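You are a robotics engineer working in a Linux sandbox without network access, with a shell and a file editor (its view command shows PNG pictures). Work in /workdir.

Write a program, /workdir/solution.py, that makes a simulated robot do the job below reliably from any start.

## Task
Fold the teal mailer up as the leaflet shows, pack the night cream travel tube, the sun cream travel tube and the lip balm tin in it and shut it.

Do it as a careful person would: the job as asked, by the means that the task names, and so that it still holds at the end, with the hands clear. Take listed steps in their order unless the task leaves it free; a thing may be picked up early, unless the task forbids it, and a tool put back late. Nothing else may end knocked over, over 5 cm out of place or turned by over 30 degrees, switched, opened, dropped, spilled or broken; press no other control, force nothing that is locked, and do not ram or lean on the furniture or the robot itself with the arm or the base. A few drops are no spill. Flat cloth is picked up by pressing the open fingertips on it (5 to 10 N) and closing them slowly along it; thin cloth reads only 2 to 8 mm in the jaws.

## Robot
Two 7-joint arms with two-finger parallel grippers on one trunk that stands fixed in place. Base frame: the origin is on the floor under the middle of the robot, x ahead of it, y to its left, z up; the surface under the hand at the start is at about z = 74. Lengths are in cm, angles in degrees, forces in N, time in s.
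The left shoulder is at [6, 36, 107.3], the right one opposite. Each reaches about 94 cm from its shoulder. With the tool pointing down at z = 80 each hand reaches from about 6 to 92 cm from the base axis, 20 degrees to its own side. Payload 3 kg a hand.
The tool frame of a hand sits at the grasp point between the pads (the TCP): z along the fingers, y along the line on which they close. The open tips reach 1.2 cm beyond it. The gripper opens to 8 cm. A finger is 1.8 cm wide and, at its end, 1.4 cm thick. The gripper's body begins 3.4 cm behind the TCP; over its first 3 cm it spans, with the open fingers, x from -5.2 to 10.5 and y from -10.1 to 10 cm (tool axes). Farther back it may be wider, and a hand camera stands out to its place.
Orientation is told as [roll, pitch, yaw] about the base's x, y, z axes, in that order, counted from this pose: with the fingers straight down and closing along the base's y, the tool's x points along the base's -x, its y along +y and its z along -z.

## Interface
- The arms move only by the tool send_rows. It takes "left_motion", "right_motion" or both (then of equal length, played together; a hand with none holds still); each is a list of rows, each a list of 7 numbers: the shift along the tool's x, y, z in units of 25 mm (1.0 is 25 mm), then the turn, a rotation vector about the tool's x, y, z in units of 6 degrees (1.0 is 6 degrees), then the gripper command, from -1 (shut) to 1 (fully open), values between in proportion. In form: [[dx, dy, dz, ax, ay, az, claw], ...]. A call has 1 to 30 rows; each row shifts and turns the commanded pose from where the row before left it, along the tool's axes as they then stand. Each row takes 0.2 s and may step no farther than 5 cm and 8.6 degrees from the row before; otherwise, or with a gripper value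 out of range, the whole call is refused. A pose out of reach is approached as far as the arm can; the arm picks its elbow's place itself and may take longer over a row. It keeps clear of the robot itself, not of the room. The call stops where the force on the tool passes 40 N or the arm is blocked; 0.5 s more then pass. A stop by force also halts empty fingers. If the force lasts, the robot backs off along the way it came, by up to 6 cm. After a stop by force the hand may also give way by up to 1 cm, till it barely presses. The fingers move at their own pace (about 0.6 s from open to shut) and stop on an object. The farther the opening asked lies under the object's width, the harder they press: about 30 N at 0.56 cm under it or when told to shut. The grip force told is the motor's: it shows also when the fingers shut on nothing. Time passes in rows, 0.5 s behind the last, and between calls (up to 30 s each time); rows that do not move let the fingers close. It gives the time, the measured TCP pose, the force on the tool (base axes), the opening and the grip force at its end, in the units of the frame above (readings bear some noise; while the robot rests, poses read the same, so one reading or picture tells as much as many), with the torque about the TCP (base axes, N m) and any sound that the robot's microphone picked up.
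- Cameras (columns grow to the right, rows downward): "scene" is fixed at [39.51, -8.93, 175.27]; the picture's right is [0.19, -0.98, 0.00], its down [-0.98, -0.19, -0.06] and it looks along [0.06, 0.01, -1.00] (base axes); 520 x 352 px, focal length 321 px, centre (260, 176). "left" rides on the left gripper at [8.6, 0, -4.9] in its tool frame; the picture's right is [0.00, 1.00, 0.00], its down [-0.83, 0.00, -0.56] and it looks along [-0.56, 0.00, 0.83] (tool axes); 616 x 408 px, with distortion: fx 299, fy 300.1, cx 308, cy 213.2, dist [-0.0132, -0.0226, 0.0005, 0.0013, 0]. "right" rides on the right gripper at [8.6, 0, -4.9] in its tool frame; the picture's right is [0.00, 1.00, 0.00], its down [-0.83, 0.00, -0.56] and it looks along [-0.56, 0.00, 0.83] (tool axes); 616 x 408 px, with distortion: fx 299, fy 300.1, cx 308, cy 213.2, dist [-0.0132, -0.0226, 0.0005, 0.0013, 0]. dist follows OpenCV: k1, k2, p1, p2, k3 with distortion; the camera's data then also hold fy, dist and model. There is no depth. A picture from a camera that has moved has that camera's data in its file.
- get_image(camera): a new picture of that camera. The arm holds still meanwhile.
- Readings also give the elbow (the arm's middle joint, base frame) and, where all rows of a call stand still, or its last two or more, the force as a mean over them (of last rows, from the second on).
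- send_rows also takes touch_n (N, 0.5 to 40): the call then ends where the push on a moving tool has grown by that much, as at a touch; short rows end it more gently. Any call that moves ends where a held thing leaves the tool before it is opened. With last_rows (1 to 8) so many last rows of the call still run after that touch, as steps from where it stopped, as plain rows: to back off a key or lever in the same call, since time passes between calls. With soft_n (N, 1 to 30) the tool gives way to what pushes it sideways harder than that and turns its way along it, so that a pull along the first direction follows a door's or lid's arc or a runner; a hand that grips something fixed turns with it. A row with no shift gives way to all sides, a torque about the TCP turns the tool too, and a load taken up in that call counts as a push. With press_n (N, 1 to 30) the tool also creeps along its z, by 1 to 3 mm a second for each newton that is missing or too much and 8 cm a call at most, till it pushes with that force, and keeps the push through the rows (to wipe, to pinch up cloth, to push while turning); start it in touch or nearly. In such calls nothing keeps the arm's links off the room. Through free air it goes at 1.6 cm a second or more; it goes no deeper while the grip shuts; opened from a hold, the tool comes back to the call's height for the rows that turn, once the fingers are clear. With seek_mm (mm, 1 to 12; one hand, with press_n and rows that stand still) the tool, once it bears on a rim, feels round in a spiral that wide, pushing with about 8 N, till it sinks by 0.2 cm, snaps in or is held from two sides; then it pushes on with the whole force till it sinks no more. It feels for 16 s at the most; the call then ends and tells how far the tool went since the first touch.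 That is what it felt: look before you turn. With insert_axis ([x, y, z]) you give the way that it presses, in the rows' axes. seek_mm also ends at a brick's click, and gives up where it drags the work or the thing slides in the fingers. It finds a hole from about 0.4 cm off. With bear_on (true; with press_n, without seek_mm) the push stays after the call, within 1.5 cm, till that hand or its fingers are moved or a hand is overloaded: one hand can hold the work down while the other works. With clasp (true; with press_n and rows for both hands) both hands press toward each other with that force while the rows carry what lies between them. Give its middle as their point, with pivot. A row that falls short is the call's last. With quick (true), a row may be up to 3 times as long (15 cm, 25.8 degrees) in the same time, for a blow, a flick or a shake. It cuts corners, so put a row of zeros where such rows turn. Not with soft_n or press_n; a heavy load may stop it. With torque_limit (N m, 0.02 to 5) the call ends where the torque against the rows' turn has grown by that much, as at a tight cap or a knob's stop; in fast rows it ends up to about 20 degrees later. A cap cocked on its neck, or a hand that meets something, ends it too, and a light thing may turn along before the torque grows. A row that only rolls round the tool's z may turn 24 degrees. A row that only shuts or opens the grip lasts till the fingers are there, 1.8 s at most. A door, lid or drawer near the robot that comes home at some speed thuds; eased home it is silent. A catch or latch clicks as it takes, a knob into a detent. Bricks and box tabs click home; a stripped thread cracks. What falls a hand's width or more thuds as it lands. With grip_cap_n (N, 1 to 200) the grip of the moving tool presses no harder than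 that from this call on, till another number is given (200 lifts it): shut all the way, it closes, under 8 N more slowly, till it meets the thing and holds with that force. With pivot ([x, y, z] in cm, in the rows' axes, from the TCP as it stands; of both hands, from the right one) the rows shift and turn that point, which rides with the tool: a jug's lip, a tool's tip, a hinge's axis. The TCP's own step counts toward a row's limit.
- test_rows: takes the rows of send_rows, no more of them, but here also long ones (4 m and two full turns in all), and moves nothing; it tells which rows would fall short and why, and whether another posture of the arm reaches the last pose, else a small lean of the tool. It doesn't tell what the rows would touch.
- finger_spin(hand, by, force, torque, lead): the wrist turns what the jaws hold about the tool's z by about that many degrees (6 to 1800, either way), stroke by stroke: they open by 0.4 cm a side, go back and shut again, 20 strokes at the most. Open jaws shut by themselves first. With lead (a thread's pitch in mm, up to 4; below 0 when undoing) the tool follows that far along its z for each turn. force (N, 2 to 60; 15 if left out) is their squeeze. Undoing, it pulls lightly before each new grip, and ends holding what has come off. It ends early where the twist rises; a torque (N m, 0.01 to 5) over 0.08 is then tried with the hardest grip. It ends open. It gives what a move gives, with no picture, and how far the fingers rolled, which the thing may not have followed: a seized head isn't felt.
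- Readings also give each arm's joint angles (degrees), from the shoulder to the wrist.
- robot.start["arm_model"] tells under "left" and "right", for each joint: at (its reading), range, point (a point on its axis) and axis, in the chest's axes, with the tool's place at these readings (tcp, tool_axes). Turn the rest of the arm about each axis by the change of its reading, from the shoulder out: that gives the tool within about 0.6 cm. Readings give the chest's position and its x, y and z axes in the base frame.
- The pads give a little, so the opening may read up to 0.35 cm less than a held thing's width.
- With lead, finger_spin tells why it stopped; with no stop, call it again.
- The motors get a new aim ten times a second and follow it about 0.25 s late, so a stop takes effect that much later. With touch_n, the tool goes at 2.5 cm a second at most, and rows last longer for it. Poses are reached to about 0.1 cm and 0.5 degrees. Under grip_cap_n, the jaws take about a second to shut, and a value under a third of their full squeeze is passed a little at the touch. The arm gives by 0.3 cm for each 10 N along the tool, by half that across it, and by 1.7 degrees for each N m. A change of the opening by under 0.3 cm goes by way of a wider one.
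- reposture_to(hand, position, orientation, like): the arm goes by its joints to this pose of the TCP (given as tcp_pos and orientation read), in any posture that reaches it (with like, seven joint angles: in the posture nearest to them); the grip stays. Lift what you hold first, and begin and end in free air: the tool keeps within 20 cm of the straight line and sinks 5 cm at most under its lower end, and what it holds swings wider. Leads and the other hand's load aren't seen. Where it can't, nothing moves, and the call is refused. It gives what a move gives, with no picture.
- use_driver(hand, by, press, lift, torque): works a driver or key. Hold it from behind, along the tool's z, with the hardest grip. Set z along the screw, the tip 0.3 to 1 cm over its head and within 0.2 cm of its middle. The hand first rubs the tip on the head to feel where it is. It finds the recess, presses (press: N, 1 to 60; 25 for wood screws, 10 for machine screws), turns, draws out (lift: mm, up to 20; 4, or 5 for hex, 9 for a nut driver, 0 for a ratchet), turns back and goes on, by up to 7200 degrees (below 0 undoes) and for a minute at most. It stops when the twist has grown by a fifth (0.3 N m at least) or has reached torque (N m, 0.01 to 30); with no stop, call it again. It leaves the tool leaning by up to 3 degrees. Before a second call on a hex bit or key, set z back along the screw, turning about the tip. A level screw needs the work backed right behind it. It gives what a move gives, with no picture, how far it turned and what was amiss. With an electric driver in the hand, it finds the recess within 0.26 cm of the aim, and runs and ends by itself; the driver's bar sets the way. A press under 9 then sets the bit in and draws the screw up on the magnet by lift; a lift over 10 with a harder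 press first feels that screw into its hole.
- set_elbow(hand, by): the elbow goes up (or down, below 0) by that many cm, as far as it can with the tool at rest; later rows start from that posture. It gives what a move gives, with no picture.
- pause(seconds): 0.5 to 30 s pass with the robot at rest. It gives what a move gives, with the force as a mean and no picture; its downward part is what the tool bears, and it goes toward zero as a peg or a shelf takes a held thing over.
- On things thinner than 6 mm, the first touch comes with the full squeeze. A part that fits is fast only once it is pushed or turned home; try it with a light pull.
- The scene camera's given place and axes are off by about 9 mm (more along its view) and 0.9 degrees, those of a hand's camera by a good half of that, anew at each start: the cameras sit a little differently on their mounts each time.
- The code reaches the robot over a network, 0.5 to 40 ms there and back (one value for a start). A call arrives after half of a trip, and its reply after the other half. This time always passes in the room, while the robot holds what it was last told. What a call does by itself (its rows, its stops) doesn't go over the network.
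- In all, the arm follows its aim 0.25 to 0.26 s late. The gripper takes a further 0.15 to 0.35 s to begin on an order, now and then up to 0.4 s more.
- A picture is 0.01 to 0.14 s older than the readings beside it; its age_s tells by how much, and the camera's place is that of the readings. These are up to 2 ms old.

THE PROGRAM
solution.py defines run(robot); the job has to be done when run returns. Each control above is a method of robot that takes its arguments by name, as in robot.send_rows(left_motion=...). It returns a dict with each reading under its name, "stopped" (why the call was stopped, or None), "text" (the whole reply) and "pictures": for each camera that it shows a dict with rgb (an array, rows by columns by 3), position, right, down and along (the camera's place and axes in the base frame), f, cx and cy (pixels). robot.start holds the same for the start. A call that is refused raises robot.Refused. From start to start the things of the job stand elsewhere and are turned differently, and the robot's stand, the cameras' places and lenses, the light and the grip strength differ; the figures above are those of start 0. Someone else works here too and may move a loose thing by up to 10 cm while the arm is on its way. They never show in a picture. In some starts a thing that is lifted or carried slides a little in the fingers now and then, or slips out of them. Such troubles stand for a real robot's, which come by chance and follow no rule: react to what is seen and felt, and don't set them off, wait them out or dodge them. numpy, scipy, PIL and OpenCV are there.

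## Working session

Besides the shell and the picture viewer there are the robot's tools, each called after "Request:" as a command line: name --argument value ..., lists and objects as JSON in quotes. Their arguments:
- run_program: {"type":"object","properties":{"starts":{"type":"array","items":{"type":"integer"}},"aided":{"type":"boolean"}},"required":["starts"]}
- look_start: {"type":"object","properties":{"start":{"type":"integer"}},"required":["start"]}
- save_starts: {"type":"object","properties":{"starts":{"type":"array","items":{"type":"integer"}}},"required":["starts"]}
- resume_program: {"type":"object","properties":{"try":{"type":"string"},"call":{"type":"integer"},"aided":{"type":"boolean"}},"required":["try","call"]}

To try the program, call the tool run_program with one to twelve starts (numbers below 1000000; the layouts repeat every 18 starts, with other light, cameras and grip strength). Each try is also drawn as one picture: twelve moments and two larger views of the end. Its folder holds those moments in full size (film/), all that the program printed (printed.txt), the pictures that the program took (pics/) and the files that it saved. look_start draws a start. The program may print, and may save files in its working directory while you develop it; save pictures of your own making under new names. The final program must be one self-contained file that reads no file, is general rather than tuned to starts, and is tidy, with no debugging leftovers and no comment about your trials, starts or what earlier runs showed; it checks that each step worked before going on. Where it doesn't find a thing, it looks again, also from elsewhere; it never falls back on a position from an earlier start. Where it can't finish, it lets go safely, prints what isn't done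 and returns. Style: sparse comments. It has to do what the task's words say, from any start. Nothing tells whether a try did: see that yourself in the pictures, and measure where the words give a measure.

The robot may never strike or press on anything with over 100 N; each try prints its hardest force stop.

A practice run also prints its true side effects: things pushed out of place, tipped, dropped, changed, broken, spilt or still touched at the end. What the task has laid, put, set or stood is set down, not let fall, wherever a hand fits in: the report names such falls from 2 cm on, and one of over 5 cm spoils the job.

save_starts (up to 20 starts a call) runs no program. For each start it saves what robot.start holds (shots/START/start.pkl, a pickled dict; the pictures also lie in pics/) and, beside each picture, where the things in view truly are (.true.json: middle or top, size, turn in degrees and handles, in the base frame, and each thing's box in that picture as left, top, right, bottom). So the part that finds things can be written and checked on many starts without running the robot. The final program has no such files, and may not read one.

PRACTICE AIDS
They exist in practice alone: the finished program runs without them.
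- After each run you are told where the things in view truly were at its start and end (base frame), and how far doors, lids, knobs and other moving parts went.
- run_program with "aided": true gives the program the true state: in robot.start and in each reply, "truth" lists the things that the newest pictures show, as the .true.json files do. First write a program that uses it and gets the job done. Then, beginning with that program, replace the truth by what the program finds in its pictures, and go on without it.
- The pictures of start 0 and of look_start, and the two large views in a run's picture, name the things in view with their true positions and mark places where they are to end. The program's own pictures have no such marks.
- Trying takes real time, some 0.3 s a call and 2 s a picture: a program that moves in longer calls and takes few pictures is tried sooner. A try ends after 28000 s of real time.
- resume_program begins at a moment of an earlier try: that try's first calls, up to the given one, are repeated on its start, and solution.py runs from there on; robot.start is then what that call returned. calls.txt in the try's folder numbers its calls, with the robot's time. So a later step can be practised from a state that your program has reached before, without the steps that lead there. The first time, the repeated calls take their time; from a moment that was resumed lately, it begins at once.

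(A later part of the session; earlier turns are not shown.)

```bash
cd /workdir && cat src/50_walls.py src/60_ears.py src/70_sides.py
```

```text
def hold(H, h, box, p, R, width, force, up=10):
    """Presses the card to the table."""
    p = vec(*p)
    H.go(h, box.put(p + up * Z, R, width, TRAIL), *eased(*box.put(p + .3 * Z, R, width, TRAIL)))
    H.go(h, box.put(p - .08 * Z, R, width, TRAIL), step=.05, may_stop=True)
    H.press(h, force)


def arc(out, a, r, x=0):
    """The place on the outside of the front or back wall, raised by a, at r from its crease."""
    return out * (5.65 + r * cos(a) + .15 * sin(a)) + x * X + Z * (.15 + r * sin(a) - .15 * cos(a))


def fold_front(H, box):
    """The wall juts out over the table edge; a finger gets under it and folds it well past upright."""
    near = np.interp(box.origin[0], [39.3, 43.7], [1, 0])
    tilt, radius, depth = 33 - 18 * near, 4.6 + .25 * near, 1.9 + 1.3 * near
    H.go('right', *[box.put((0, -5.65 - r, z), lean(-Y, t), 4, LEAD)
                    for r, z, t in ((7.3, 8, .7 * tilt), (7.3, -depth, .75 * tilt), (radius, -depth, tilt))])
    hold(H, 'left', box, (0, 1.3, .3), lean(Y, 33), 8, 16)
    st(H, 'under', box)  #DBG
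    way = [box.put(arc(-Y, a, np.interp(a, [0, 40, 140], [radius, 4.55, 4.4])),
                   lean(-Y, np.interp(a, [0, 30, 70, 140], [tilt + 2, 42 - 22 * near, 43, 42])), 4, LEAD) for a in range(0, 144, 6)]
    H.go('right', box.put((0, -5.65 - radius, -1), lean(-Y, tilt), 4, LEAD), *way[:5], step=.25)
    st(H, 'front begun', box)  #DBG
    H.go('right', *way[5:], step=1)
    st(H, 'front over', box)  #DBG
    H.go('right', *way[:11:-2], box.put((0, -10, 9), lean(-Y, 25), 4, LEAD))
    H.away({'left': 12 * Z})
    H.away({'left': box.R @ vec(-20, 0, 8)})


def pinch_front(H, h, box, x, tilt=0, depth=2.6):
    R, y = lean(-SIDE[h] * X, tilt), -5.65 - max(1.05, 3 * cos(box.angle('front')))
    H.go(h, box.put((x - 4 * SIDE[h], y - 1, 17), R, 5), box.put((x, y, 10), R, 5), box.put((x, y, 5.6 - depth), R, 5))
    H.go(h, box.put((x, -5.65, 5.6 - depth), R, 3), step=.5)
    H.stay(h, 4, 0)
    if not .08 < H.width(h) < .9:
        raise Trouble('the front wall is not alone between the fingers')


def hold_front(H, h, box, x, tilt=25, depth=2.6):
    pinch_front(H, h, box, x, tilt, depth)
    H.press(h, 10, 6)
    st(H, 'hold', box, [h])  #DBG


def tipped(box, pose, point, axis, deg):
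    """A pose turned about a line of the mailer's frame."""
    c, R = box.world(point), rot(box.R @ axis, deg)
    return c + R @ (pose[0] - c), R @ pose[1], None


def swung(box, pose, crease, deg):
    return tipped(box, pose, (0, crease, .15), X, deg)


def release_front(H, h, box, loose, lift=.5):
    """A loose wall is led back before the fingers open, so that it does not shove the blank."""
    back = 16 * loose
    H.go(h, swung(box, (H.aim[h][0] + lift * Z, H.aim[h][1]), -5.65, back), turn=4)
    st(H, 'led', box, [h])  #DBG
    H.stay(h, 3, 4)
    st(H, 'let go', box, [h])  #DBG
    H.away({h: rot(box.R @ X, back) @ Z * 10})


def drag(H, box, goal, loose):
    """Slides the mailer to goal by its front wall."""
    pinch_front(H, 'left', box, 0, depth=3 if loose else 2.5)
    grip = box.local(H.aim['left'][0]), box.R.T @ H.aim['left'][1]
    turn, n = wrap(goal.yaw - box.yaw), 2 + int(abs(wrap(goal.yaw - box.yaw)) / 4.5 + norm(goal.origin - box.origin) / 4)
    frames = [Frame(box.origin + (goal.origin - box.origin) * t, box.yaw + turn * t) for t in np.linspace(0, 1, n)]
    H.go('left', *[f.put(grip[0] + .25 * Z, grip[1], 0, 0 * Z) for f in frames], goal.put(*grip, 0, 0 * Z))
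    st(H, 'dragged', goal, ['left'])  #DBG
    release_front(H, 'left', goal, loose, 0)


def fold_back(H, box):
    """The left hand tips the blank on its side so that a right finger gets under the tuck, which levers the back wall over."""
    angles = np.arange(max(box.angle('back') - 14, 5.3), 140, 4.)
    way = [box.put(arc(Y, a, np.interp(a, [6, 25, 85, 125], [19.4, 19.8, 19.5, 17]), np.interp(a, [45, 115], [-3.5, 4])),
                   lean(-Y, -np.interp(a, [6, 45, 85, 136], [50, 40, 32, 22])), 0, TRAIL) for a in angles]
    p, R, _ = way[0]
    p = p + box.R @ Y * 3.6
    H.go('right', (p + 12 * Z, R, 0), (p, R, 0))
    if box.angle('back') < 15:
        pinch_front(H, 'left', box, -5, 30, 2.6)
        low = swung(box, H.aim['left'], -5.65, 92 - box.angle('front'))
        H.go('left', low, *[tipped(box, low, (14.5, 0, 0), Y, a) for a in (7, 15)], turn=4)
        st(H, 'tipped', box)  #DBG
        log('   torque', vec(*H.read['left_ft_torque']) @ box.R, [(k[12:], v['centre']) for k, v in things(H).items() if 'tuck' in k or 'wing' in k])  #DBG
        H.go('right', way[0], step=1)
        H.go('left', tipped(box, low, (14.5, 0, 0), Y, 7), (low[0] + .2 * Z, *low[1:]), turn=4)
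        st(H, 'lowered', box)  #DBG
        H.stay('left', 3, 4)
        st(H, 'opened', box)  #DBG
        H.away({'left': box.R @ vec(-2, -3, 10)})
        st(H, 'away', box)  #DBG
    hold(H, 'left', box, (-15, -1.5, .3), lean(-X, 33), 4.5, 14, up=14)
    st(H, 'under', box)  #DBG
    H.go('right', *way, miss=12)
    H.stay('right', 14)
    st(H, 'back over', box)  #DBG
    reached = np.argmin([norm(p - H.aim['right'][0]) for p, _, _ in way])
    H.go('right', *[pose for pose, a in zip(way, angles[:reached]) if a > 58][::-2], box.put((-2, 21, 19), lean(-Y, -25), 0, TRAIL))
    H.away({'left': box.R @ vec(-4, 0, 12)})


def back_ear_way(box, s):
    """The outer finger of the open hand sweeps the ear round while the hand swings clear of the lid."""
    way, wall = [], box.angle('back')
    flat = (5.3, min(4.77 + (3.05 * cos(wall) - 1.15) / sin(wall), 1.3 + 9 * cos(wall) / sin(wall)), 3.2, 90, 8, 18, 2.6)
    for x, y, z, swing, tilt, roll, width in (
            (14.2, 9.6, 9, 0, 30, 6, 4), (13.3, 9.3, 2.3, 0, 30, 6, 4), (13.2, 5.6, 2.3, 5, 28, 8, 4), (12.6, 4.1, 2.4, 25, 24, 10, 4),
            (11.5, 3.1, 2.5, 50, 14, 10, 4), (9.9, 2.8, 2.6, 75, 6, 10, 2.6), (8.2, 3.0, 2.7, 90, 5, 13, 2.6), (6.1, 3.8, 2.8, 90, 6, 18, 2.6),
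            *[flat] * 12, (6.3, 3.6, 3, 90, 6, 18, 2.6), (9.5, 3, 3, 90, 5, 10, 2.6), (10, 2.5, 9, 90, 4, 5, 2.6)):
        R = lean(vec(s * cos(swing), -sin(swing), 0), tilt, -s * roll)
        way.append(box.put((s * x, y, z), R, width, vec(0, -s * width / 2, 1.23)))
    return way


def front_ear_way(box, s):
    R, way = lean(s * X), []
    for e in range(0, 151, 15):
        push = vec(-s * sin(e), cos(e), 0)
        way.append(vec(9 * s, -5.65, 2.9) + 3.4 * vec(s * cos(e), sin(e), 0) - push * (.15 + .9 * abs(sin(e)) + 1.5 * abs(cos(e))))
    start, end = way[0] - 1.8 * Y, vec(11.8 * s, -2.4, 2.9)
    return [box.put(p, R, 0) for p in [start + 7 * Z, start, *way, way[7], end, end + 7 * Z]]


def across(box, s, x, y, z, tilt, width, edge):
    """Fingers closing across a side wall; the point is edge inwards of the middle between their tips."""
    return box.put((s * x, y, z), lean(-Y, 0, -s * tilt), width, vec(0, s * edge, 1.23))


def raise_way(box, s, angles):
    return [across(box, s, 9.33 + 10.8 * cos(a) + .15 * sin(a), np.interp(a, [20, 70], [-3.1, -1.5]),
                   .15 + 10.8 * sin(a) - .15 * cos(a), np.interp(a, [8, 30], [25, 35]), 0, 1.4) for a in angles]


def lift_side(H, h, box):
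    """The holder tips the box back so that a finger gets under the flat side, which is then raised."""
    s, holder = -SIDE[h], OTHER[h]
    H.away({holder: .35 * Z})
    flat = H.aim[holder]
    H.go(holder, *[swung(box, flat, 5.65, -a) for a in (7, 14, 20, 26)])
    st(H, 'tipped', box)  #DBG
    H.go(h, *[across(box, s, x, -3.1, z, tilt, 0, 1.4) for x, z, tilt in ((23, 9, 25), (23, 1.6, 25), (20.4, 1.6, 25), (19.9, 2, 28))])
    H.go(holder, *[swung(box, flat, 5.65, -a) for a in (20, 14, 7, 0)])
    H.press(holder, 10, 5)
    st(H, 'caught', box)  #DBG
    H.go(h, *raise_way(box, s, (16, 24, 32, 45, 60, 75, 90, 100)), step=1.5)
    st(H, 'lifted', box)  #DBG


def raise_side(H, h, box):
    """Raises a side that already stands ajar."""
    s = -SIDE[h]
    H.go(h, across(box, s, 22, -2.5, 15, 20, 0, 1.4), *eased(*across(box, s, 22.8, -3.1, 2.8, 30, 0, 1.4)))
    H.go(h, *raise_way(box, s, (16, 24, 35, 45, 60, 75, 90)), step=1.5)
    st(H, 'raised', box)  #DBG


def seat_side(H, h, box):
    """The fingers hold the inner wall over its slots, barely squeezing, and the palm presses the tabs home."""
    s, clicks = -SIDE[h], H.clicks + 2
    H.go(h, *[across(box, s, 9.85, -1.5, 1.8, 0, width, -width / 2) for width in (3.2, 2.4)], step=.2, may_stop=True)
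    for widths, squeeze in (((0,), 2.5), ((1.7, .9), 200), ((1.7, 1), 200), ((0,), 1.5), ((1.7, .85), 200)):
        H.go(h, across(box, s, 9.05, -1.5, 1.75, 0, 1.6, 0), step=.25, may_stop=True)
        H.stay(h, 3, 0, grip_cap_n=7.5, may_stop=True)
        sw(H, 'closed', box, h)  #DBG
        H.stay(h, 3, 0, grip_cap_n=200, may_stop=True)
        sw(H, 'pinched', box, h)  #DBG
        if H.width(h) < .15:
            raise Trouble('the side wall is not between the fingers')
        H.go(h, *[(*H.aim[h], width) for width in widths for _ in range(2)], grip_cap_n=squeeze, may_stop=True)
        sw(H, 'held', box, h)  #DBG
        H.press(h, 14, may_stop=True)
        sw(H, 'pressed', box, h)  #DBG
        H.stay(h, 2, 1.35, grip_cap_n=200, may_stop=True)
        H.press(h, 18, 5, may_stop=True)
        sw(H, 'seated', box, h)  #DBG
        if H.clicks >= clicks:
            return
        H.away({h: Z})


def roll_side(H, h, box):
    """Raises a side and rolls its inner wall over the ears."""
    s, wall = -SIDE[h], box.angle(('outer', -SIDE[h]))
    if box.angle(('top', s)) + box.angle(('inner', s)) > 60:
        wall = min(wall, 62) - 6
        over = [across(box, s, 9.33 + r * cos(a) + .2 * sin(a), -1.5, .15 + r * sin(a) - .2 * cos(a), np.interp(a, [45, 88], [42, 17]), 4, -2)
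                for a, r in ((wall + 15, 18), (wall, 9), (wall, 4.9), (60, 4.9), (75, 4.8), (88, 4.7))]
        H.go(h, *over[:2])
        over = over[2:]
    else:
        (raise_side if wall > 24 else lift_side)(H, h, box)
        over = [across(box, s, 9.2 + r * cos(a) + .2 * sin(a), -1.5, 5.95 + r * sin(a) - .2 * cos(a), tilt, w, w / 2 + 1.4)
                for a, r, tilt, w in ((105, 4.7, 35, 0), (120, 4.6, 32, 2), (135, 4.6, 28, 4), (150, 4.6, 22, 4))]
        over.append(across(box, s, 10, -1.5, 5.6, 17, 4, -2))
    H.go(h, *over, *[across(box, s, x, -1.5, z, tilt, 4, -2) for x, z, tilt in ((9.7, 4.6, 12), (9.6, 3.6, 6), (9.8, 1.8, 0))], step=1)
    st(H, 'rolled', box)  #DBG
    try:
        seat_side(H, h, box)
    finally:
        H.stay(h, 2, 4, grip_cap_n=200, may_stop=True)
    H.away({h: 9 * Z})


def brace(H, box):
    """The level left hand draws the left back ear forward, which sets the back wall upright, and bears on both left ears."""
    corner, wall = vec(-.9, -3.4, 1.23), box.angle('back')
    first = 5.65 + 5.25 * cos(wall) - 2.2 * sin(wall)

    def pose(x, y, z):
        return box.put((-x, y, z), lean(X, -82) @ rot(Z, -np.interp(y, [3.4, 5], [0, 4])), 6.8, corner)

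    H.go('left', box.put((-30, -6, 23), lean(-Y), 6.8), pose(17, first, 12), pose(14, first, 6.5), pose(8.1, first, 6.5))
    H.press('left', 6, 9)
    st(H, 'touch', box, ['left'], corner)  #DBG
    for y in np.linspace(first, 3.3, 2 + int(abs(first - 3.3)))[1:]:
        z = box.local(H.point('left', corner))[2]
        H.go('left', pose(8.1, y, z), step=.15, press_n=6, insert_axis=(-H.aim['left'][1][2]).tolist())
    H.press('left', 16, 8)
    st(H, 'braced', box, ['left'], corner)  #DBG
```

```bash
cd /workdir && cat src/90_job.py src/80_lid.py src/75_pack.py
```

```text
def ears(s):
    return [('back ear', s), ('front ear', s)]


def side(s):
    return [('outer', s), ('top', s), ('inner', s)]


class Job:
    # Poses for a round of pictures: x, y to the hand's side, height, heading of the camera, lean.
    ROUND = ((44, 21, 34, 180, 0), (55, 25, 30, 90, 0), (58, 21, 30, 0, 0), (55, 22, 19, 90, -22), (52, 30, 17, 90, 20))

    def __init__(self, robot):
        self.H = Hands(robot)
        self.fixes = {h: np.zeros(7) for h in SIDE}
        self.box, self.table, self.z = None, None, 74.0
        self.guesses, self.creases = [], []
        self.items, self.packed, self.regripped, self.lifted = {}, set(), set(), set()
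        self.left_to_do = ['folding the mailer', *(f'packing the {name}' for name in SLOTS), 'shutting the lid']

    def snap(self, h):
        return View(h, self.H.call('get_image', camera=h)['pictures'][h], self.H.width(h), self.fixes[h])

    def pictures(self, x, y, z, swing, tilt, middle=0):
        """Takes a picture with each hand, from poses that mirror each other."""
        poses = {h: (vec(x, middle + y * s, self.z + z), lean(level(s * swing), tilt)) for h, s in SIDE.items()}
        self.H.move({h: [(*pose, None), (*pose, 8)] for h, pose in poses.items()}, miss=np.inf)
        if swing == 90 and not tilt:
            for h, pose in poses.items():
                self.H.straighten(h, *pose)
        return [self.snap(h) for h in SIDE]

    def survey(self):
        """Finds the blank, and by it the errors of the hand cameras; then the table and the items."""
        views = self.pictures(*self.ROUND[0])
        for pose in self.ROUND[1:3] + (None,):
            box = locate(views, search(views, Frame((60, 0, self.z), 0), 27, range(-180, 180, 10), 3))
            if box.misfit < .1:
                break
            if pose is None:
                raise GiveUp('the blank was not found')
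            views += self.pictures(*pose)
        for pose in self.ROUND[len(views) // 2:]:
            views += self.pictures(*pose, np.clip(box.world(MIDDLE)[1], -8, 8))
        box = refine(views, box, fixes=[*self.fixes.values()], widths=(12, 8, 5, 3, 2, 1.2, .8, .8), height=1)
        self.items = {name: item for name in SLOTS if (item := find_item(views, name, box.origin[2]))}
        self.z = self.feel_table(box, Table(views, box, self.items.values()))
        self.box = refine(views, box.moved((self.z - box.origin[2]) * Z), fixes=[*self.fixes.values()], widths=(3, 2, 1.2, .8, .8))
        self.items = {name: item for name in SLOTS if (item := find_item(views, name, self.z))}
        self.table = Table(views, self.box, self.items.values())
        self.home = Frame((max(54, self.table.edge.origin[0] + 9), 0, self.z), -90)
        log('survey z %.2f vision %.2f edge' % (self.z, box.origin[2]), self.table.edge.origin[0], self.table.edge.yaw, self.box.fit)  #DBG
        report(self, 'survey')  #DBG

    def feel_table(self, box, table):
        taken = np.vstack([*spots(box, BORDERS), *spots(box, FACES), *(spine(*named) for named in self.items.items())])
        places = [vec(x, y, table.z) for x in range(46, 68, 2) for y in range(18, 50, 2)]
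        p = max(places, key=lambda p: min(apart(p, taken) - 3, table.room(p, standing=True)[0], 7) - abs(p[1] - 30) / 50)
        self.H.go('left', (p + 14 * Z, lean(Y), 0), *eased(p + 1.8 * Z, lean(Y), 0), may_stop=True)
        touched = not self.H.go('left', (p + .5 * Z, lean(Y), 0), step=.05, touch_n=4)
        z = self.H.point('left')[2]
        log('   felt', touched, z, self.H.force('left'))  #DBG
        self.H.away({'left': 16 * Z})
        return z if touched and abs(z - table.z) < .45 else table.z

    def expect(self, *outcomes, also=()):
        """Notes what the next action should do to the creases, the likeliest outcome first."""
        self.guesses = [self.box.bent(angles) for angles in (*outcomes, {})]
        self.creases = list(dict.fromkeys([*outcomes[0], *also]))

    def look(self):
        """Finds the mailer and the angles of the creases that were worked on."""
        guesses, self.guesses = self.guesses or [self.box], []
        x, y, _ = guesses[0].world((0, 3, 0))
        views = self.pictures(np.clip(x - 6, 46, 62), 26, 30, 90, 0, np.clip(y, -10, 10))
        for pose in (self.ROUND[0], self.ROUND[2], None):
            self.box = best_fit(views, guesses, self.creases)
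            report(self, 'look')  #DBG
            if self.box.misfit < .06:
                return
            if pose:
                views += self.pictures(*pose)
                guesses += [search(views, self.box, 21, range(-180, 180, 12), 3)]
        raise GiveUp('the mailer does not look as it should')

    def draw_back(self):
        """Lets go and takes both hands out of the box."""
        H = self.H
        for h in sorted(SIDE, key=lambda h: h in list(H.loads)[:1]):
            H.aim[h] = H.pose(h)
            if H.aim[h][0][2] < self.z + 25:
                try:
                    H.away({h: .3 * Z})
                    H.stay(h, 3, min(H.width(h) + 2, 8))
                    H.away({h: Z})
                    H.away({h: -8 * H.aim[h][1][:, 2]}, step=1)
                    H.away({h: max(self.z + 24 - H.aim[h][0][2], 1) * Z}, step=2)
                except Trouble as trouble:
                    print(f'The {h} hand is hindered: {trouble}')

    def attempt(self, what, act):
        log('==', what, 't=%.0f' % self.H.read['time_s'])  #DBG
        try:
            act()
            self.look()
        except Trouble as trouble:
            print(f'Trouble with {what}: {trouble}')
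            log('!! trouble', str(trouble)[:70]); st(self.H, 'trouble', self.box)  #DBG
            self.draw_back()
            self.look()

    def until(self, what, done, act, tries=4):
        """Acts and looks until the check holds."""
        for _ in range(tries):
            if done():
                return
            self.attempt(what, act)
        if not done():
            raise GiveUp(f'{what} did not succeed')

    def is_at(self, goal, reach, turn):
        miss = abs(goal.local(self.box.origin))
        return bool((miss[:2] < reach).all() and abs(wrap(self.box.yaw - goal.yaw)) < turn)

    def locked(self, s):
        return min(map(self.box.angle, ('front', 'back', ('outer', s)))) > 78 and sum(map(self.box.angle, side(s))) > 235

    def bring(self, goal, reach=(2.5, 2), turn=5):
        def act():
            self.guesses = [Frame(goal.origin, goal.yaw, self.box.angles), self.box]
            drag(self.H, self.box, goal, not self.locked(1))

        for slack in (1, 1.2, 1.6, 2):
            if self.is_at(goal, slack * vec(*reach), slack * turn):
                return
            self.attempt('moving the mailer', act)
        raise Trouble('the mailer could not be moved into place')

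    def find(self, name, views=()):
        """Looks for an item in these pictures, then from all round."""
        item = find_item(views, name, self.z)
        for pose in ((55, 25, 30, 90, 0), (44, 36, 32, 180, 0), (64, 36, 30, 0, 0), (44, 16, 34, 180, 0), (55, 44, 32, 90, -12)):
            if item is None:
                self.draw_back()
                item = find_item(self.pictures(*pose), name, self.z)
        if item is None:
            raise GiveUp(f'the {name} was not found')
        self.items[name] = item
        report_item(self, name)  #DBG
        return item

    def others(self, name):
        return np.vstack([99 * Y, *(spine(other, item) for other, item in self.items.items() if other not in {name, *self.packed})])

    def pick(self, name):
        """Grips an item after a last look from above; gives the hand and where the item lies in the tool frame."""
        H, item = self.H, self.items.get(name) or self.find(name)
        for _ in range(4):
            h = 'left' if item.origin[1] > 0 else 'right'
            p, R = grip_pose(h, name, item, self.others(name))
            H.go(h, *[(p + 13 * Z, R, 7)] * 2)
            before, item = item, self.find(name, [self.snap(h)])
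            if norm(item.origin - before.origin) < 2.5 and norm(H.aim[h][0] - p) < 14:
                break
        p, R = grip_pose(h, name, item, self.others(name))
        H.go(h, (p + 3 * Z, R, 7))
        if not H.go(h, (p, R, 7), step=.5, touch_n=6):
            raise Trouble(f'a finger came down on the {name}')
        H.stay(h, 5, 0)
        held(self, h, name, 'gripped')  #DBG
        self.check_grip(h, name)
        return h, R.T @ (item.origin - H.pose(h)[0]) * (1, 0, 1)

    def check_grip(self, h, name):
        if abs(self.H.width(h) - ITEMS[name][2]) > .7:
            raise Trouble(f'the {name} is not in the fingers')

    def park(self, name, sweep):
        H = self.H
        h, inside = self.pick(name)
        item, others = self.items[name], self.others(name)
        place, R = parking_place(name, item, others, sweep, self.table), lean(-X)
        up = (1 if apart(np.linspace(item.origin, place.origin, 20), others) > 10 else 3.2) * Z
        p = place.origin - R @ inside
        H.go(h, (H.aim[h][0] + up, H.aim[h][1], 0), (p + up, R, 0), (p + .1 * Z, R, 0), step=2)
        held(self, h, name, 'parked')  #DBG
        self.check_grip(h, name)
        H.stay(h, 3, 7)
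        H.go(h, *[(p + 13 * Z, R, 7)] * 2)
        self.find(name, [self.snap(h)])

    def clear_items(self, goal):
        for name in SLOTS:
            if name not in self.items:
                self.find(name)
        sweep = np.linspace(self.box.world(MIDDLE), goal.world(MIDDLE), 8)
        for name in sorted(SLOTS, key=lambda name: -abs(self.items[name].origin[1])):
            self.until(f'clearing the {name} away', lambda: abs(self.items[name].origin[1]) > 35.5 and apart(self.items[name].origin, sweep) > 31.5,
                       lambda: self.park(name, sweep), 4)

    def push_to(self, goal):
        def stroke():
            to, places = plan_push(self.box, goal, self.table)
            log('   push to', to.origin, to.yaw, places)  #DBG
            self.guesses = [between(self.box, to, t).bent(self.box.angles) for t in (1, .5, 0)]
            push_blank(self.H, self.box, to, places)

        self.until('pushing the blank to the table edge', lambda: self.is_at(goal, (2.5, .6), 4), stroke, 16)

    def fold_walls(self):
        edge = self.table.edge
        at_front, at_back = Frame(edge.world((8.6, 0, 0)), edge.yaw - 90), Frame((min(edge.origin[0] + 14, 55), 2, self.z), -155)

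        def front():
            self.push_to(at_front)
            self.expect({'front': 70})
            fold_front(self.H, self.box)

        def back():
            self.bring(at_back, (1.5, 1.9), 4)
            self.expect({'back': 65}, also=['front', 'lid'])
            fold_back(self.H, self.box)

        self.clear_items(at_front)
        self.until('the front wall', lambda: self.box.angle('front') > 55, front)
        self.until('the back wall', lambda: self.box.angle('back') > 52, back)

    def fold_ears(self, h):
        s = -SIDE[h]

        def act():
            self.bring(self.home)
            self.expect(dict.fromkeys(ears(s), 74), also=['front', 'back'])
            hold_front(self.H, OTHER[h], self.box, -5.4 * s, 28)
            for name, way in zip(ears(s), (back_ear_way, front_ear_way)):
                if self.box.angle(name) < 55:
                    self.H.go(h, *way(self.box, s), step=1.5)
                    st(self.H, name[0], self.box, [h])  #DBG
            self.H.away({h: self.box.R @ vec(10 * s, 0, 8)})
            release_front(self.H, OTHER[h], self.box, not self.locked(1))

        self.until(f'the {h} ears', lambda: min(map(self.box.angle, ears(s))) > 55, act)

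    def free_side(self, h):
        """Ears that have sprung back keep a side down, so they are folded anew if it did not rise."""
        s = -SIDE[h]
        if s in self.lifted and self.box.angle(('outer', s)) < 24:
            self.box = self.box.bent(dict.fromkeys(ears(s), 45))
            self.fold_ears(h)
        self.lifted.add(s)

    def fold_sides(self):
        H = self.H

        def rolled(s):
            self.expect(dict.fromkeys(['front', 'back', *ears(s), *side(s)], 89), dict(zip(side(s), (48, 39, 62))), also=ears(-s))

        def loosen():
            self.free_side('right')
            self.bring(self.home)
            self.expect({('outer', 1): 45}, also=['front', 'back'])
            hold_front(H, 'left', self.box, -5)
            lift_side(H, 'right', self.box)
            H.go('right', *raise_way(self.box, 1, (75, 60, 45, 38)), across(self.box, 1, 21, -1.5, 12, 20, 0, 1.4))
            release_front(H, 'left', self.box, True)

        def first():
            self.until('loosening the right side', lambda: self.box.angle(('outer', 1)) > 28, loosen)
            self.bring(self.home)
            rolled(1)
            hold_front(H, 'right', self.box, 0, tilt=0)
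            brace(H, self.box)
            release_front(H, 'right', self.box, False)
            roll_side(H, 'right', self.box)
            H.away({'left': 1.5 * Z})
            H.away({'left': self.box.R @ vec(-8, 0, 6)})

        def second():
            self.free_side('left')
            self.bring(self.home)
            rolled(-1)
            hold_front(H, 'right', self.box, 5.3, 30, 2.4)
            roll_side(H, 'left', self.box)
            release_front(H, 'right', self.box, False)

        for name, s, act in (('right', 1, first), ('left', -1, second)):
            clicks = H.clicks + 2
            try:
                self.until(f'the {name} side wall', lambda: self.locked(s) and H.clicks >= clicks, act)
            except GiveUp:
                if not self.locked(s):
                    raise
                print(f'The {name} side wall stands, but its tabs were not heard to click.')

    def inspect(self, name):
        """Looks into the box, notes whether the item is in it and gives the places that are taken."""
        h = 'left' if SLOTS[name][0] < 0 else 'right'
        self.H.go(h, *[self.box.put((SLOTS[name][0] / 2, -1.5, z), lean(-Y, 3)) for z in (14, 12)], (*self.box.put((0, -1.5, 12), lean(-Y, 3))[:2], 8))
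        view = self.snap(h)
        areas = {other: covered(view, self.box, other) for other in SLOTS}
        known = sum(AREAS[other] for other in self.packed - {name} if ITEMS[other][1] is ITEMS[name][1])
        log('   inspect', name, len(areas[name]) / 9, known)  #DBG
        if len(areas[name]) / 9 > known + .45 * AREAS[name]:
            self.packed.add(name)
        return h, np.unique(np.vstack([*areas.values()]), axis=0)

    def put_in(self, name, x, y):
        H, box, R = self.H, self.box, lean(-Y, 3)
        h, inside = self.pick(name)
        source, gripped = H.aim[h], seat(self.snap(h), name)
        outside, floor = -SIDE[h] * 20, 2.63 - inside[2]

        def pose(x, y, z):
            return box.put((x, y, z), R, 0, inside)

        def height():
            return box.local(H.point(h, inside))[2]

        def firm():
            self.check_grip(h, name)
            now = seat(self.snap(h), name)
            held(self, h, name, 'seat %d %d' % (gripped, now))  #DBG
            return abs(now - gripped) < 12 or name in self.regripped

        low = 1.2 if apart(np.linspace(self.items[name].origin, box.world((outside, -2, 0)), 20), self.others(name)) > 10 else 3.2
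        H.go(h, (source[0] + low * Z, source[1], 0), pose(outside * 1.15, -2, low), step=2)
        self.check_grip(h, name)
        H.go(h, pose(outside, -2, 7.3), pose(x, min(y, -1), 7.3), pose(x, y - .2, 6.6), step=2)
        for shift in (0, .5, -.5):
            if not firm():
                break
            H.go(h, pose(x, y + shift, 6.6))
            H.go(h, pose(x, y + shift, floor), step=.5, touch_n=6)
            held(self, h, name, 'in')  #DBG
            self.check_grip(h, name)
            if height() < floor + 1.1:
                H.stay(h, 3, H.width(h) + .9)
                H.go(h, box.put((x, min(y - .5, -1), 10), R))
                return h
            H.away({h: (6.6 - height()) * Z})
        self.regripped.add(name)
        H.go(h, pose(x, min(y, -1), 8.5), pose(outside, -2, 8.5), (source[0] + 3.5 * Z, source[1], 0), step=2)
        H.go(h, (*source, 0), step=.5, touch_n=4)
        raise Trouble(f'the {name} was put back, as it did not go in cleanly')

    def pack(self, name):
        def act():
            self.bring(self.home)
            self.creases = ['lid']
            h, taken = self.inspect(name)
            if name not in self.packed:
                self.H.go(h, self.box.put((-26 * SIDE[h], -3, 22), lean(-Y)))
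                used = self.put_in(name, *free_slot(name, taken))
                if used != h:
                    self.H.go(used, self.box.put((-26 * SIDE[used], -3, 22), lean(-Y)))
                self.inspect(name)

        self.until(f'packing the {name}', lambda: name in self.packed, act, 5)

    def fold_wing(self, h):
        wing = 'wing', -SIDE[h]

        def act():
            self.bring(self.home)
            self.expect({wing: 96}, also=['lid'])
            hold_front(self.H, OTHER[h], self.box, .5 * SIDE[h], 6, 2.7)
            fold_wing(self.H, h, self.box)
            self.H.go(h, self.box.put((-26 * SIDE[h], -4, 29), lean(-SIDE[h] * X)))
            release_front(self.H, OTHER[h], self.box, False)

        self.until(f'the {h} wing', lambda: self.box.angle(wing) > 86, act)

    def shut(self):
        def act():
            if self.box.angle('lid') < 12:
                self.bring(self.home, (2.5, 1.5), 4)
            self.expect({'lid': 90, 'tuck': 90}, {'lid': 80, 'tuck': 50}, {'lid': 47, 'tuck': 45}, {'lid': 20, 'tuck': 40})
            upright = self.box.angle('lid') < 36
            if upright:
                fold_tuck(self.H, self.box)
            shut_lid(self.H, self.box, upright)

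        self.until('the lid', lambda: self.box.angle('lid') > 84 and self.box.angle('tuck') > 78, act, 4)

    def work(self):
        self.survey()
        self.fold_walls()
        for h in SIDE:
            self.fold_ears(h)
        self.fold_sides()
        self.left_to_do.pop(0)
        for name in SLOTS:
            self.pack(name)
            self.left_to_do.pop(0)
        for h in SIDE:
            self.fold_wing(h)
        self.shut()


def run(robot):
    job = Job(robot)
    try:
        job.work()
        print('The mailer is folded, packed and shut.')
        log('DONE t=%.0f' % job.H.read['time_s'])  #DBG
    except (GiveUp, Trouble) as reason:
        log('GIVE UP', reason)  #DBG
        job.draw_back()
        print(f'Stopped: {reason}. Not done: {", ".join(job.left_to_do)}.')


def lid_point(along, deep, angle):
    """A place on the lid, seen from the side; angle counts from upright."""
    return vec(0, 5.65, 5.65) + along * vec(0, -sin(angle), cos(angle)) - deep * vec(0, cos(angle), sin(angle))


def fold_wing(H, h, box):
    """The hand reaches in from the side, sweeps the wing round and pinches it flat against the lid."""
    s = -SIDE[h]

    def pose(x, y, width=3.4, z=12.4):
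        return box.put((s * x, y, z), lean(s * X, 72), width, LEAD + vec(0, width / 2 * s, 0))

    sweep = [(8.2 + 3.6 * cos(w) + .15 * sin(w), 6.9 - 3.6 * sin(w) + .15 * cos(w)) for w in (0, 20, 40, 60, 80)]
    H.go(h, pose(18, 10, z=18), pose(15, 10), pose(11.8, 10))
    H.go(h, *[pose(x, y) for x, y in [*sweep, (8.3, 2.8), (7.4, 2.5), (5.4, 2.5)]], step=1.2)
    H.go(h, pose(5.4, 3.9, 2.2), step=.4)
    H.go(h, pose(5.4, 5.65, 0), step=.4)
    H.stay(h, 5)
    st(H, 'wing pinched', box)  #DBG
    H.go(h, pose(5.4, 3.2), step=.4)
    H.go(h, pose(6, 2.8), pose(13, 2.8), pose(18, 2.8, z=18), step=1.5)


def fold_tuck(H, box):
    """The right hand grips the tuck by its corner, creases it and brings the lid halfway down."""
    def pose(lid, fold, width=0, back=0):
        turn, R = rot(X, lid + fold), lean(X, 68)
        return box.put(lid_point(10.95, 0, lid) + turn @ (vec(5.6, 0, 2.1) - back * R[:, 2]), turn @ R, width)

    lid, fold = (box.angle(name) * (box.angle(name) > 8) for name in ('lid', 'tuck'))
    H.go('right', pose(lid, fold, 5, 9), pose(lid, fold, 5))
    H.stay('right', 4, 0)
    H.press('right', 5, 5)
    st(H, 'tuck held', box, ['right'])  #DBG
    way = ((0, 26), (0, 52), (2, 76), (10, 55), (20, 42), (30, 36), (40, 32), (48, 28))
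    H.go('right', *[pose(a, b) for a, b in way if a > lid or fold == 0], step=1, turn=5)
    st(H, 'tuck carried', box, ['right'])  #DBG


def shut_lid(H, box, held):
    """The left hand backs the box and presses the lid, while a right finger steers the tuck in behind the front wall."""
    def press(angle, back=0):
        slope = 90 - angle + np.degrees(np.arcsin((.15 - .2 * cos(angle) + 1.3 * sin(angle)) / 8))
        return box.put(vec(-.7, 5.7, 4.35) + back * vec(0, .65, .76), rot(X, -slope) @ lean(-X, 12), 8, TIP + 4 * Y)

    def push(angle, fold, radius, off=0):
        p = lid_point(10.95 + radius * cos(fold) + (.15 + off) * sin(fold), radius * sin(fold) - (.15 + off) * cos(fold), angle)
        return box.put(p + vec(-1.3, np.interp(angle, [58, 68], [.3, 0]), 0), lean(-Y, np.interp(angle + fold, [110, 170], [10, 35])), 0, LEAD)

    H.go('left', press(50, 8), press(50, 2))
    H.go('left', press(52), step=1)
    st(H, 'lid met', box)  #DBG
    if held:
        H.stay('right', 3, 4)
        H.away({'right': Z - 9 * H.aim['right'][1][:, 2]})
    H.go('left', press(55), step=1)
    aside = box.origin + vec(-6, -26, 30), lean(-Y)
    H.go('right', (*aside, 0), miss=np.inf)
    H.straighten('right', *aside)
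    H.go('right', box.put((12, -14, 21), lean(-Y, 10), 0), box.put((-1, -12, 18), lean(-Y, 10), 0), push(55, 35, 3.9, 2))
    st(H, 'at tuck', box)  #DBG
    H.go('right', *[push(55, fold, r) for fold, r in ((50, 3.8), (65, 3.65), (80, 3.5), (95, 3.35), (116, 3.2))], step=1)
    st(H, 'tuck pushed', box)  #DBG
    for angle, fold, r in ((59, 116, 3.1), (63, 115, 3), (68, 111, 2.6), (73, 107, 2.2)):
        H.move({'right': [push(angle, fold, r)], 'left': [press(angle)]}, step=1)
        st(H, 'down', box)  #DBG
    H.away({'right': box.R @ vec(0, -5, 3)})
    H.go('left', press(80), press(86), press(91), step=.5, turn=3)
    st(H, 'shut', box)  #DBG
    H.go('left', press(91, 6))


# Where each item is to lie in the box, in the order of packing.
SLOTS = {'lip balm tin': (0, -2.9), 'sun cream tube': (3.95, .2), 'night cream tube': (-3.95, .2)}


def spine(name, item):
    return item.world(np.outer(np.linspace(-4, 4, 5) * (ITEMS[name][0] is TUBE), X))


def apart(a, b):
    return float(np.linalg.norm(np.atleast_2d(a)[:, None, :2] - np.atleast_2d(b)[:, :2], axis=2).min())


def grip_pose(h, name, item, others):
    """A tube is gripped across its middle, the tin so that the fingers have most room."""
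    if ITEMS[name][0] is TUBE:
        middle = 180 - 76 * SIDE[h]
        return item.world((.3, 0, 1.85)), lean(level(middle + np.clip(wrap(item.yaw - middle), -155, 155)))

    def room(a):
        return min(apart([item.origin + s * 4.2 * level(a + 90) for s in (1, -1)], others), 5) - abs(a - 180) / 200

    return item.world((0, 0, 1.85)), lean(level(max((180, 140, 220, 100, 260), key=room)))


def parking_place(name, item, others, sweep, table):
    """The nearest place on the item's side where it is out of the way."""
    side, first = np.sign(item.origin[1]), max(table.edge.origin[0] + 8, 46)
    places = np.array([(x, side * y, table.z) for x in np.arange(first, 70) for y in np.arange(37, 54)])
    costs = [norm(p - item.origin) + 9 * max(7 - room, 0) + 9 * max(33 - apart(p, sweep), 0)
             + 9 * max(9 - apart(spine(name, Frame(p, 180)), others), 0) + .5 * abs(p[0] - 56)
             for p, room in zip(places, table.room(places, standing=True))]
    return Frame(places[np.argmin(costs)], 180)


def seat(view, name):
    """The picture row at which the coloured part of the held item begins."""
    u, v = int(view.data['cx']), int(view.data['cy'])
    rows = ITEMS[name][1](*view.rgb[v:, u - 12:u + 12].transpose(2, 0, 1)).mean(1) > .5
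    return int(np.argmax(np.convolve(rows, np.ones(12), 'valid')))


def covered(view, box, name):
    """The places in the box, a ninth of a square centimetre each, that show the colour of this item."""
    places = np.array([(x / 3, y / 3, 1.4) for x in range(-25, 26) for y in range(-15, 17)])
    return places[view.sample(coloured(view, name), view.project(box.world(places))) > .5]


def free_slot(name, taken):
    x, y = SLOTS[name]
    return min((x, -x, 0), key=lambda x: max((abs(taken[:, 0] - x) < 1.2).sum(), 25)), y
```

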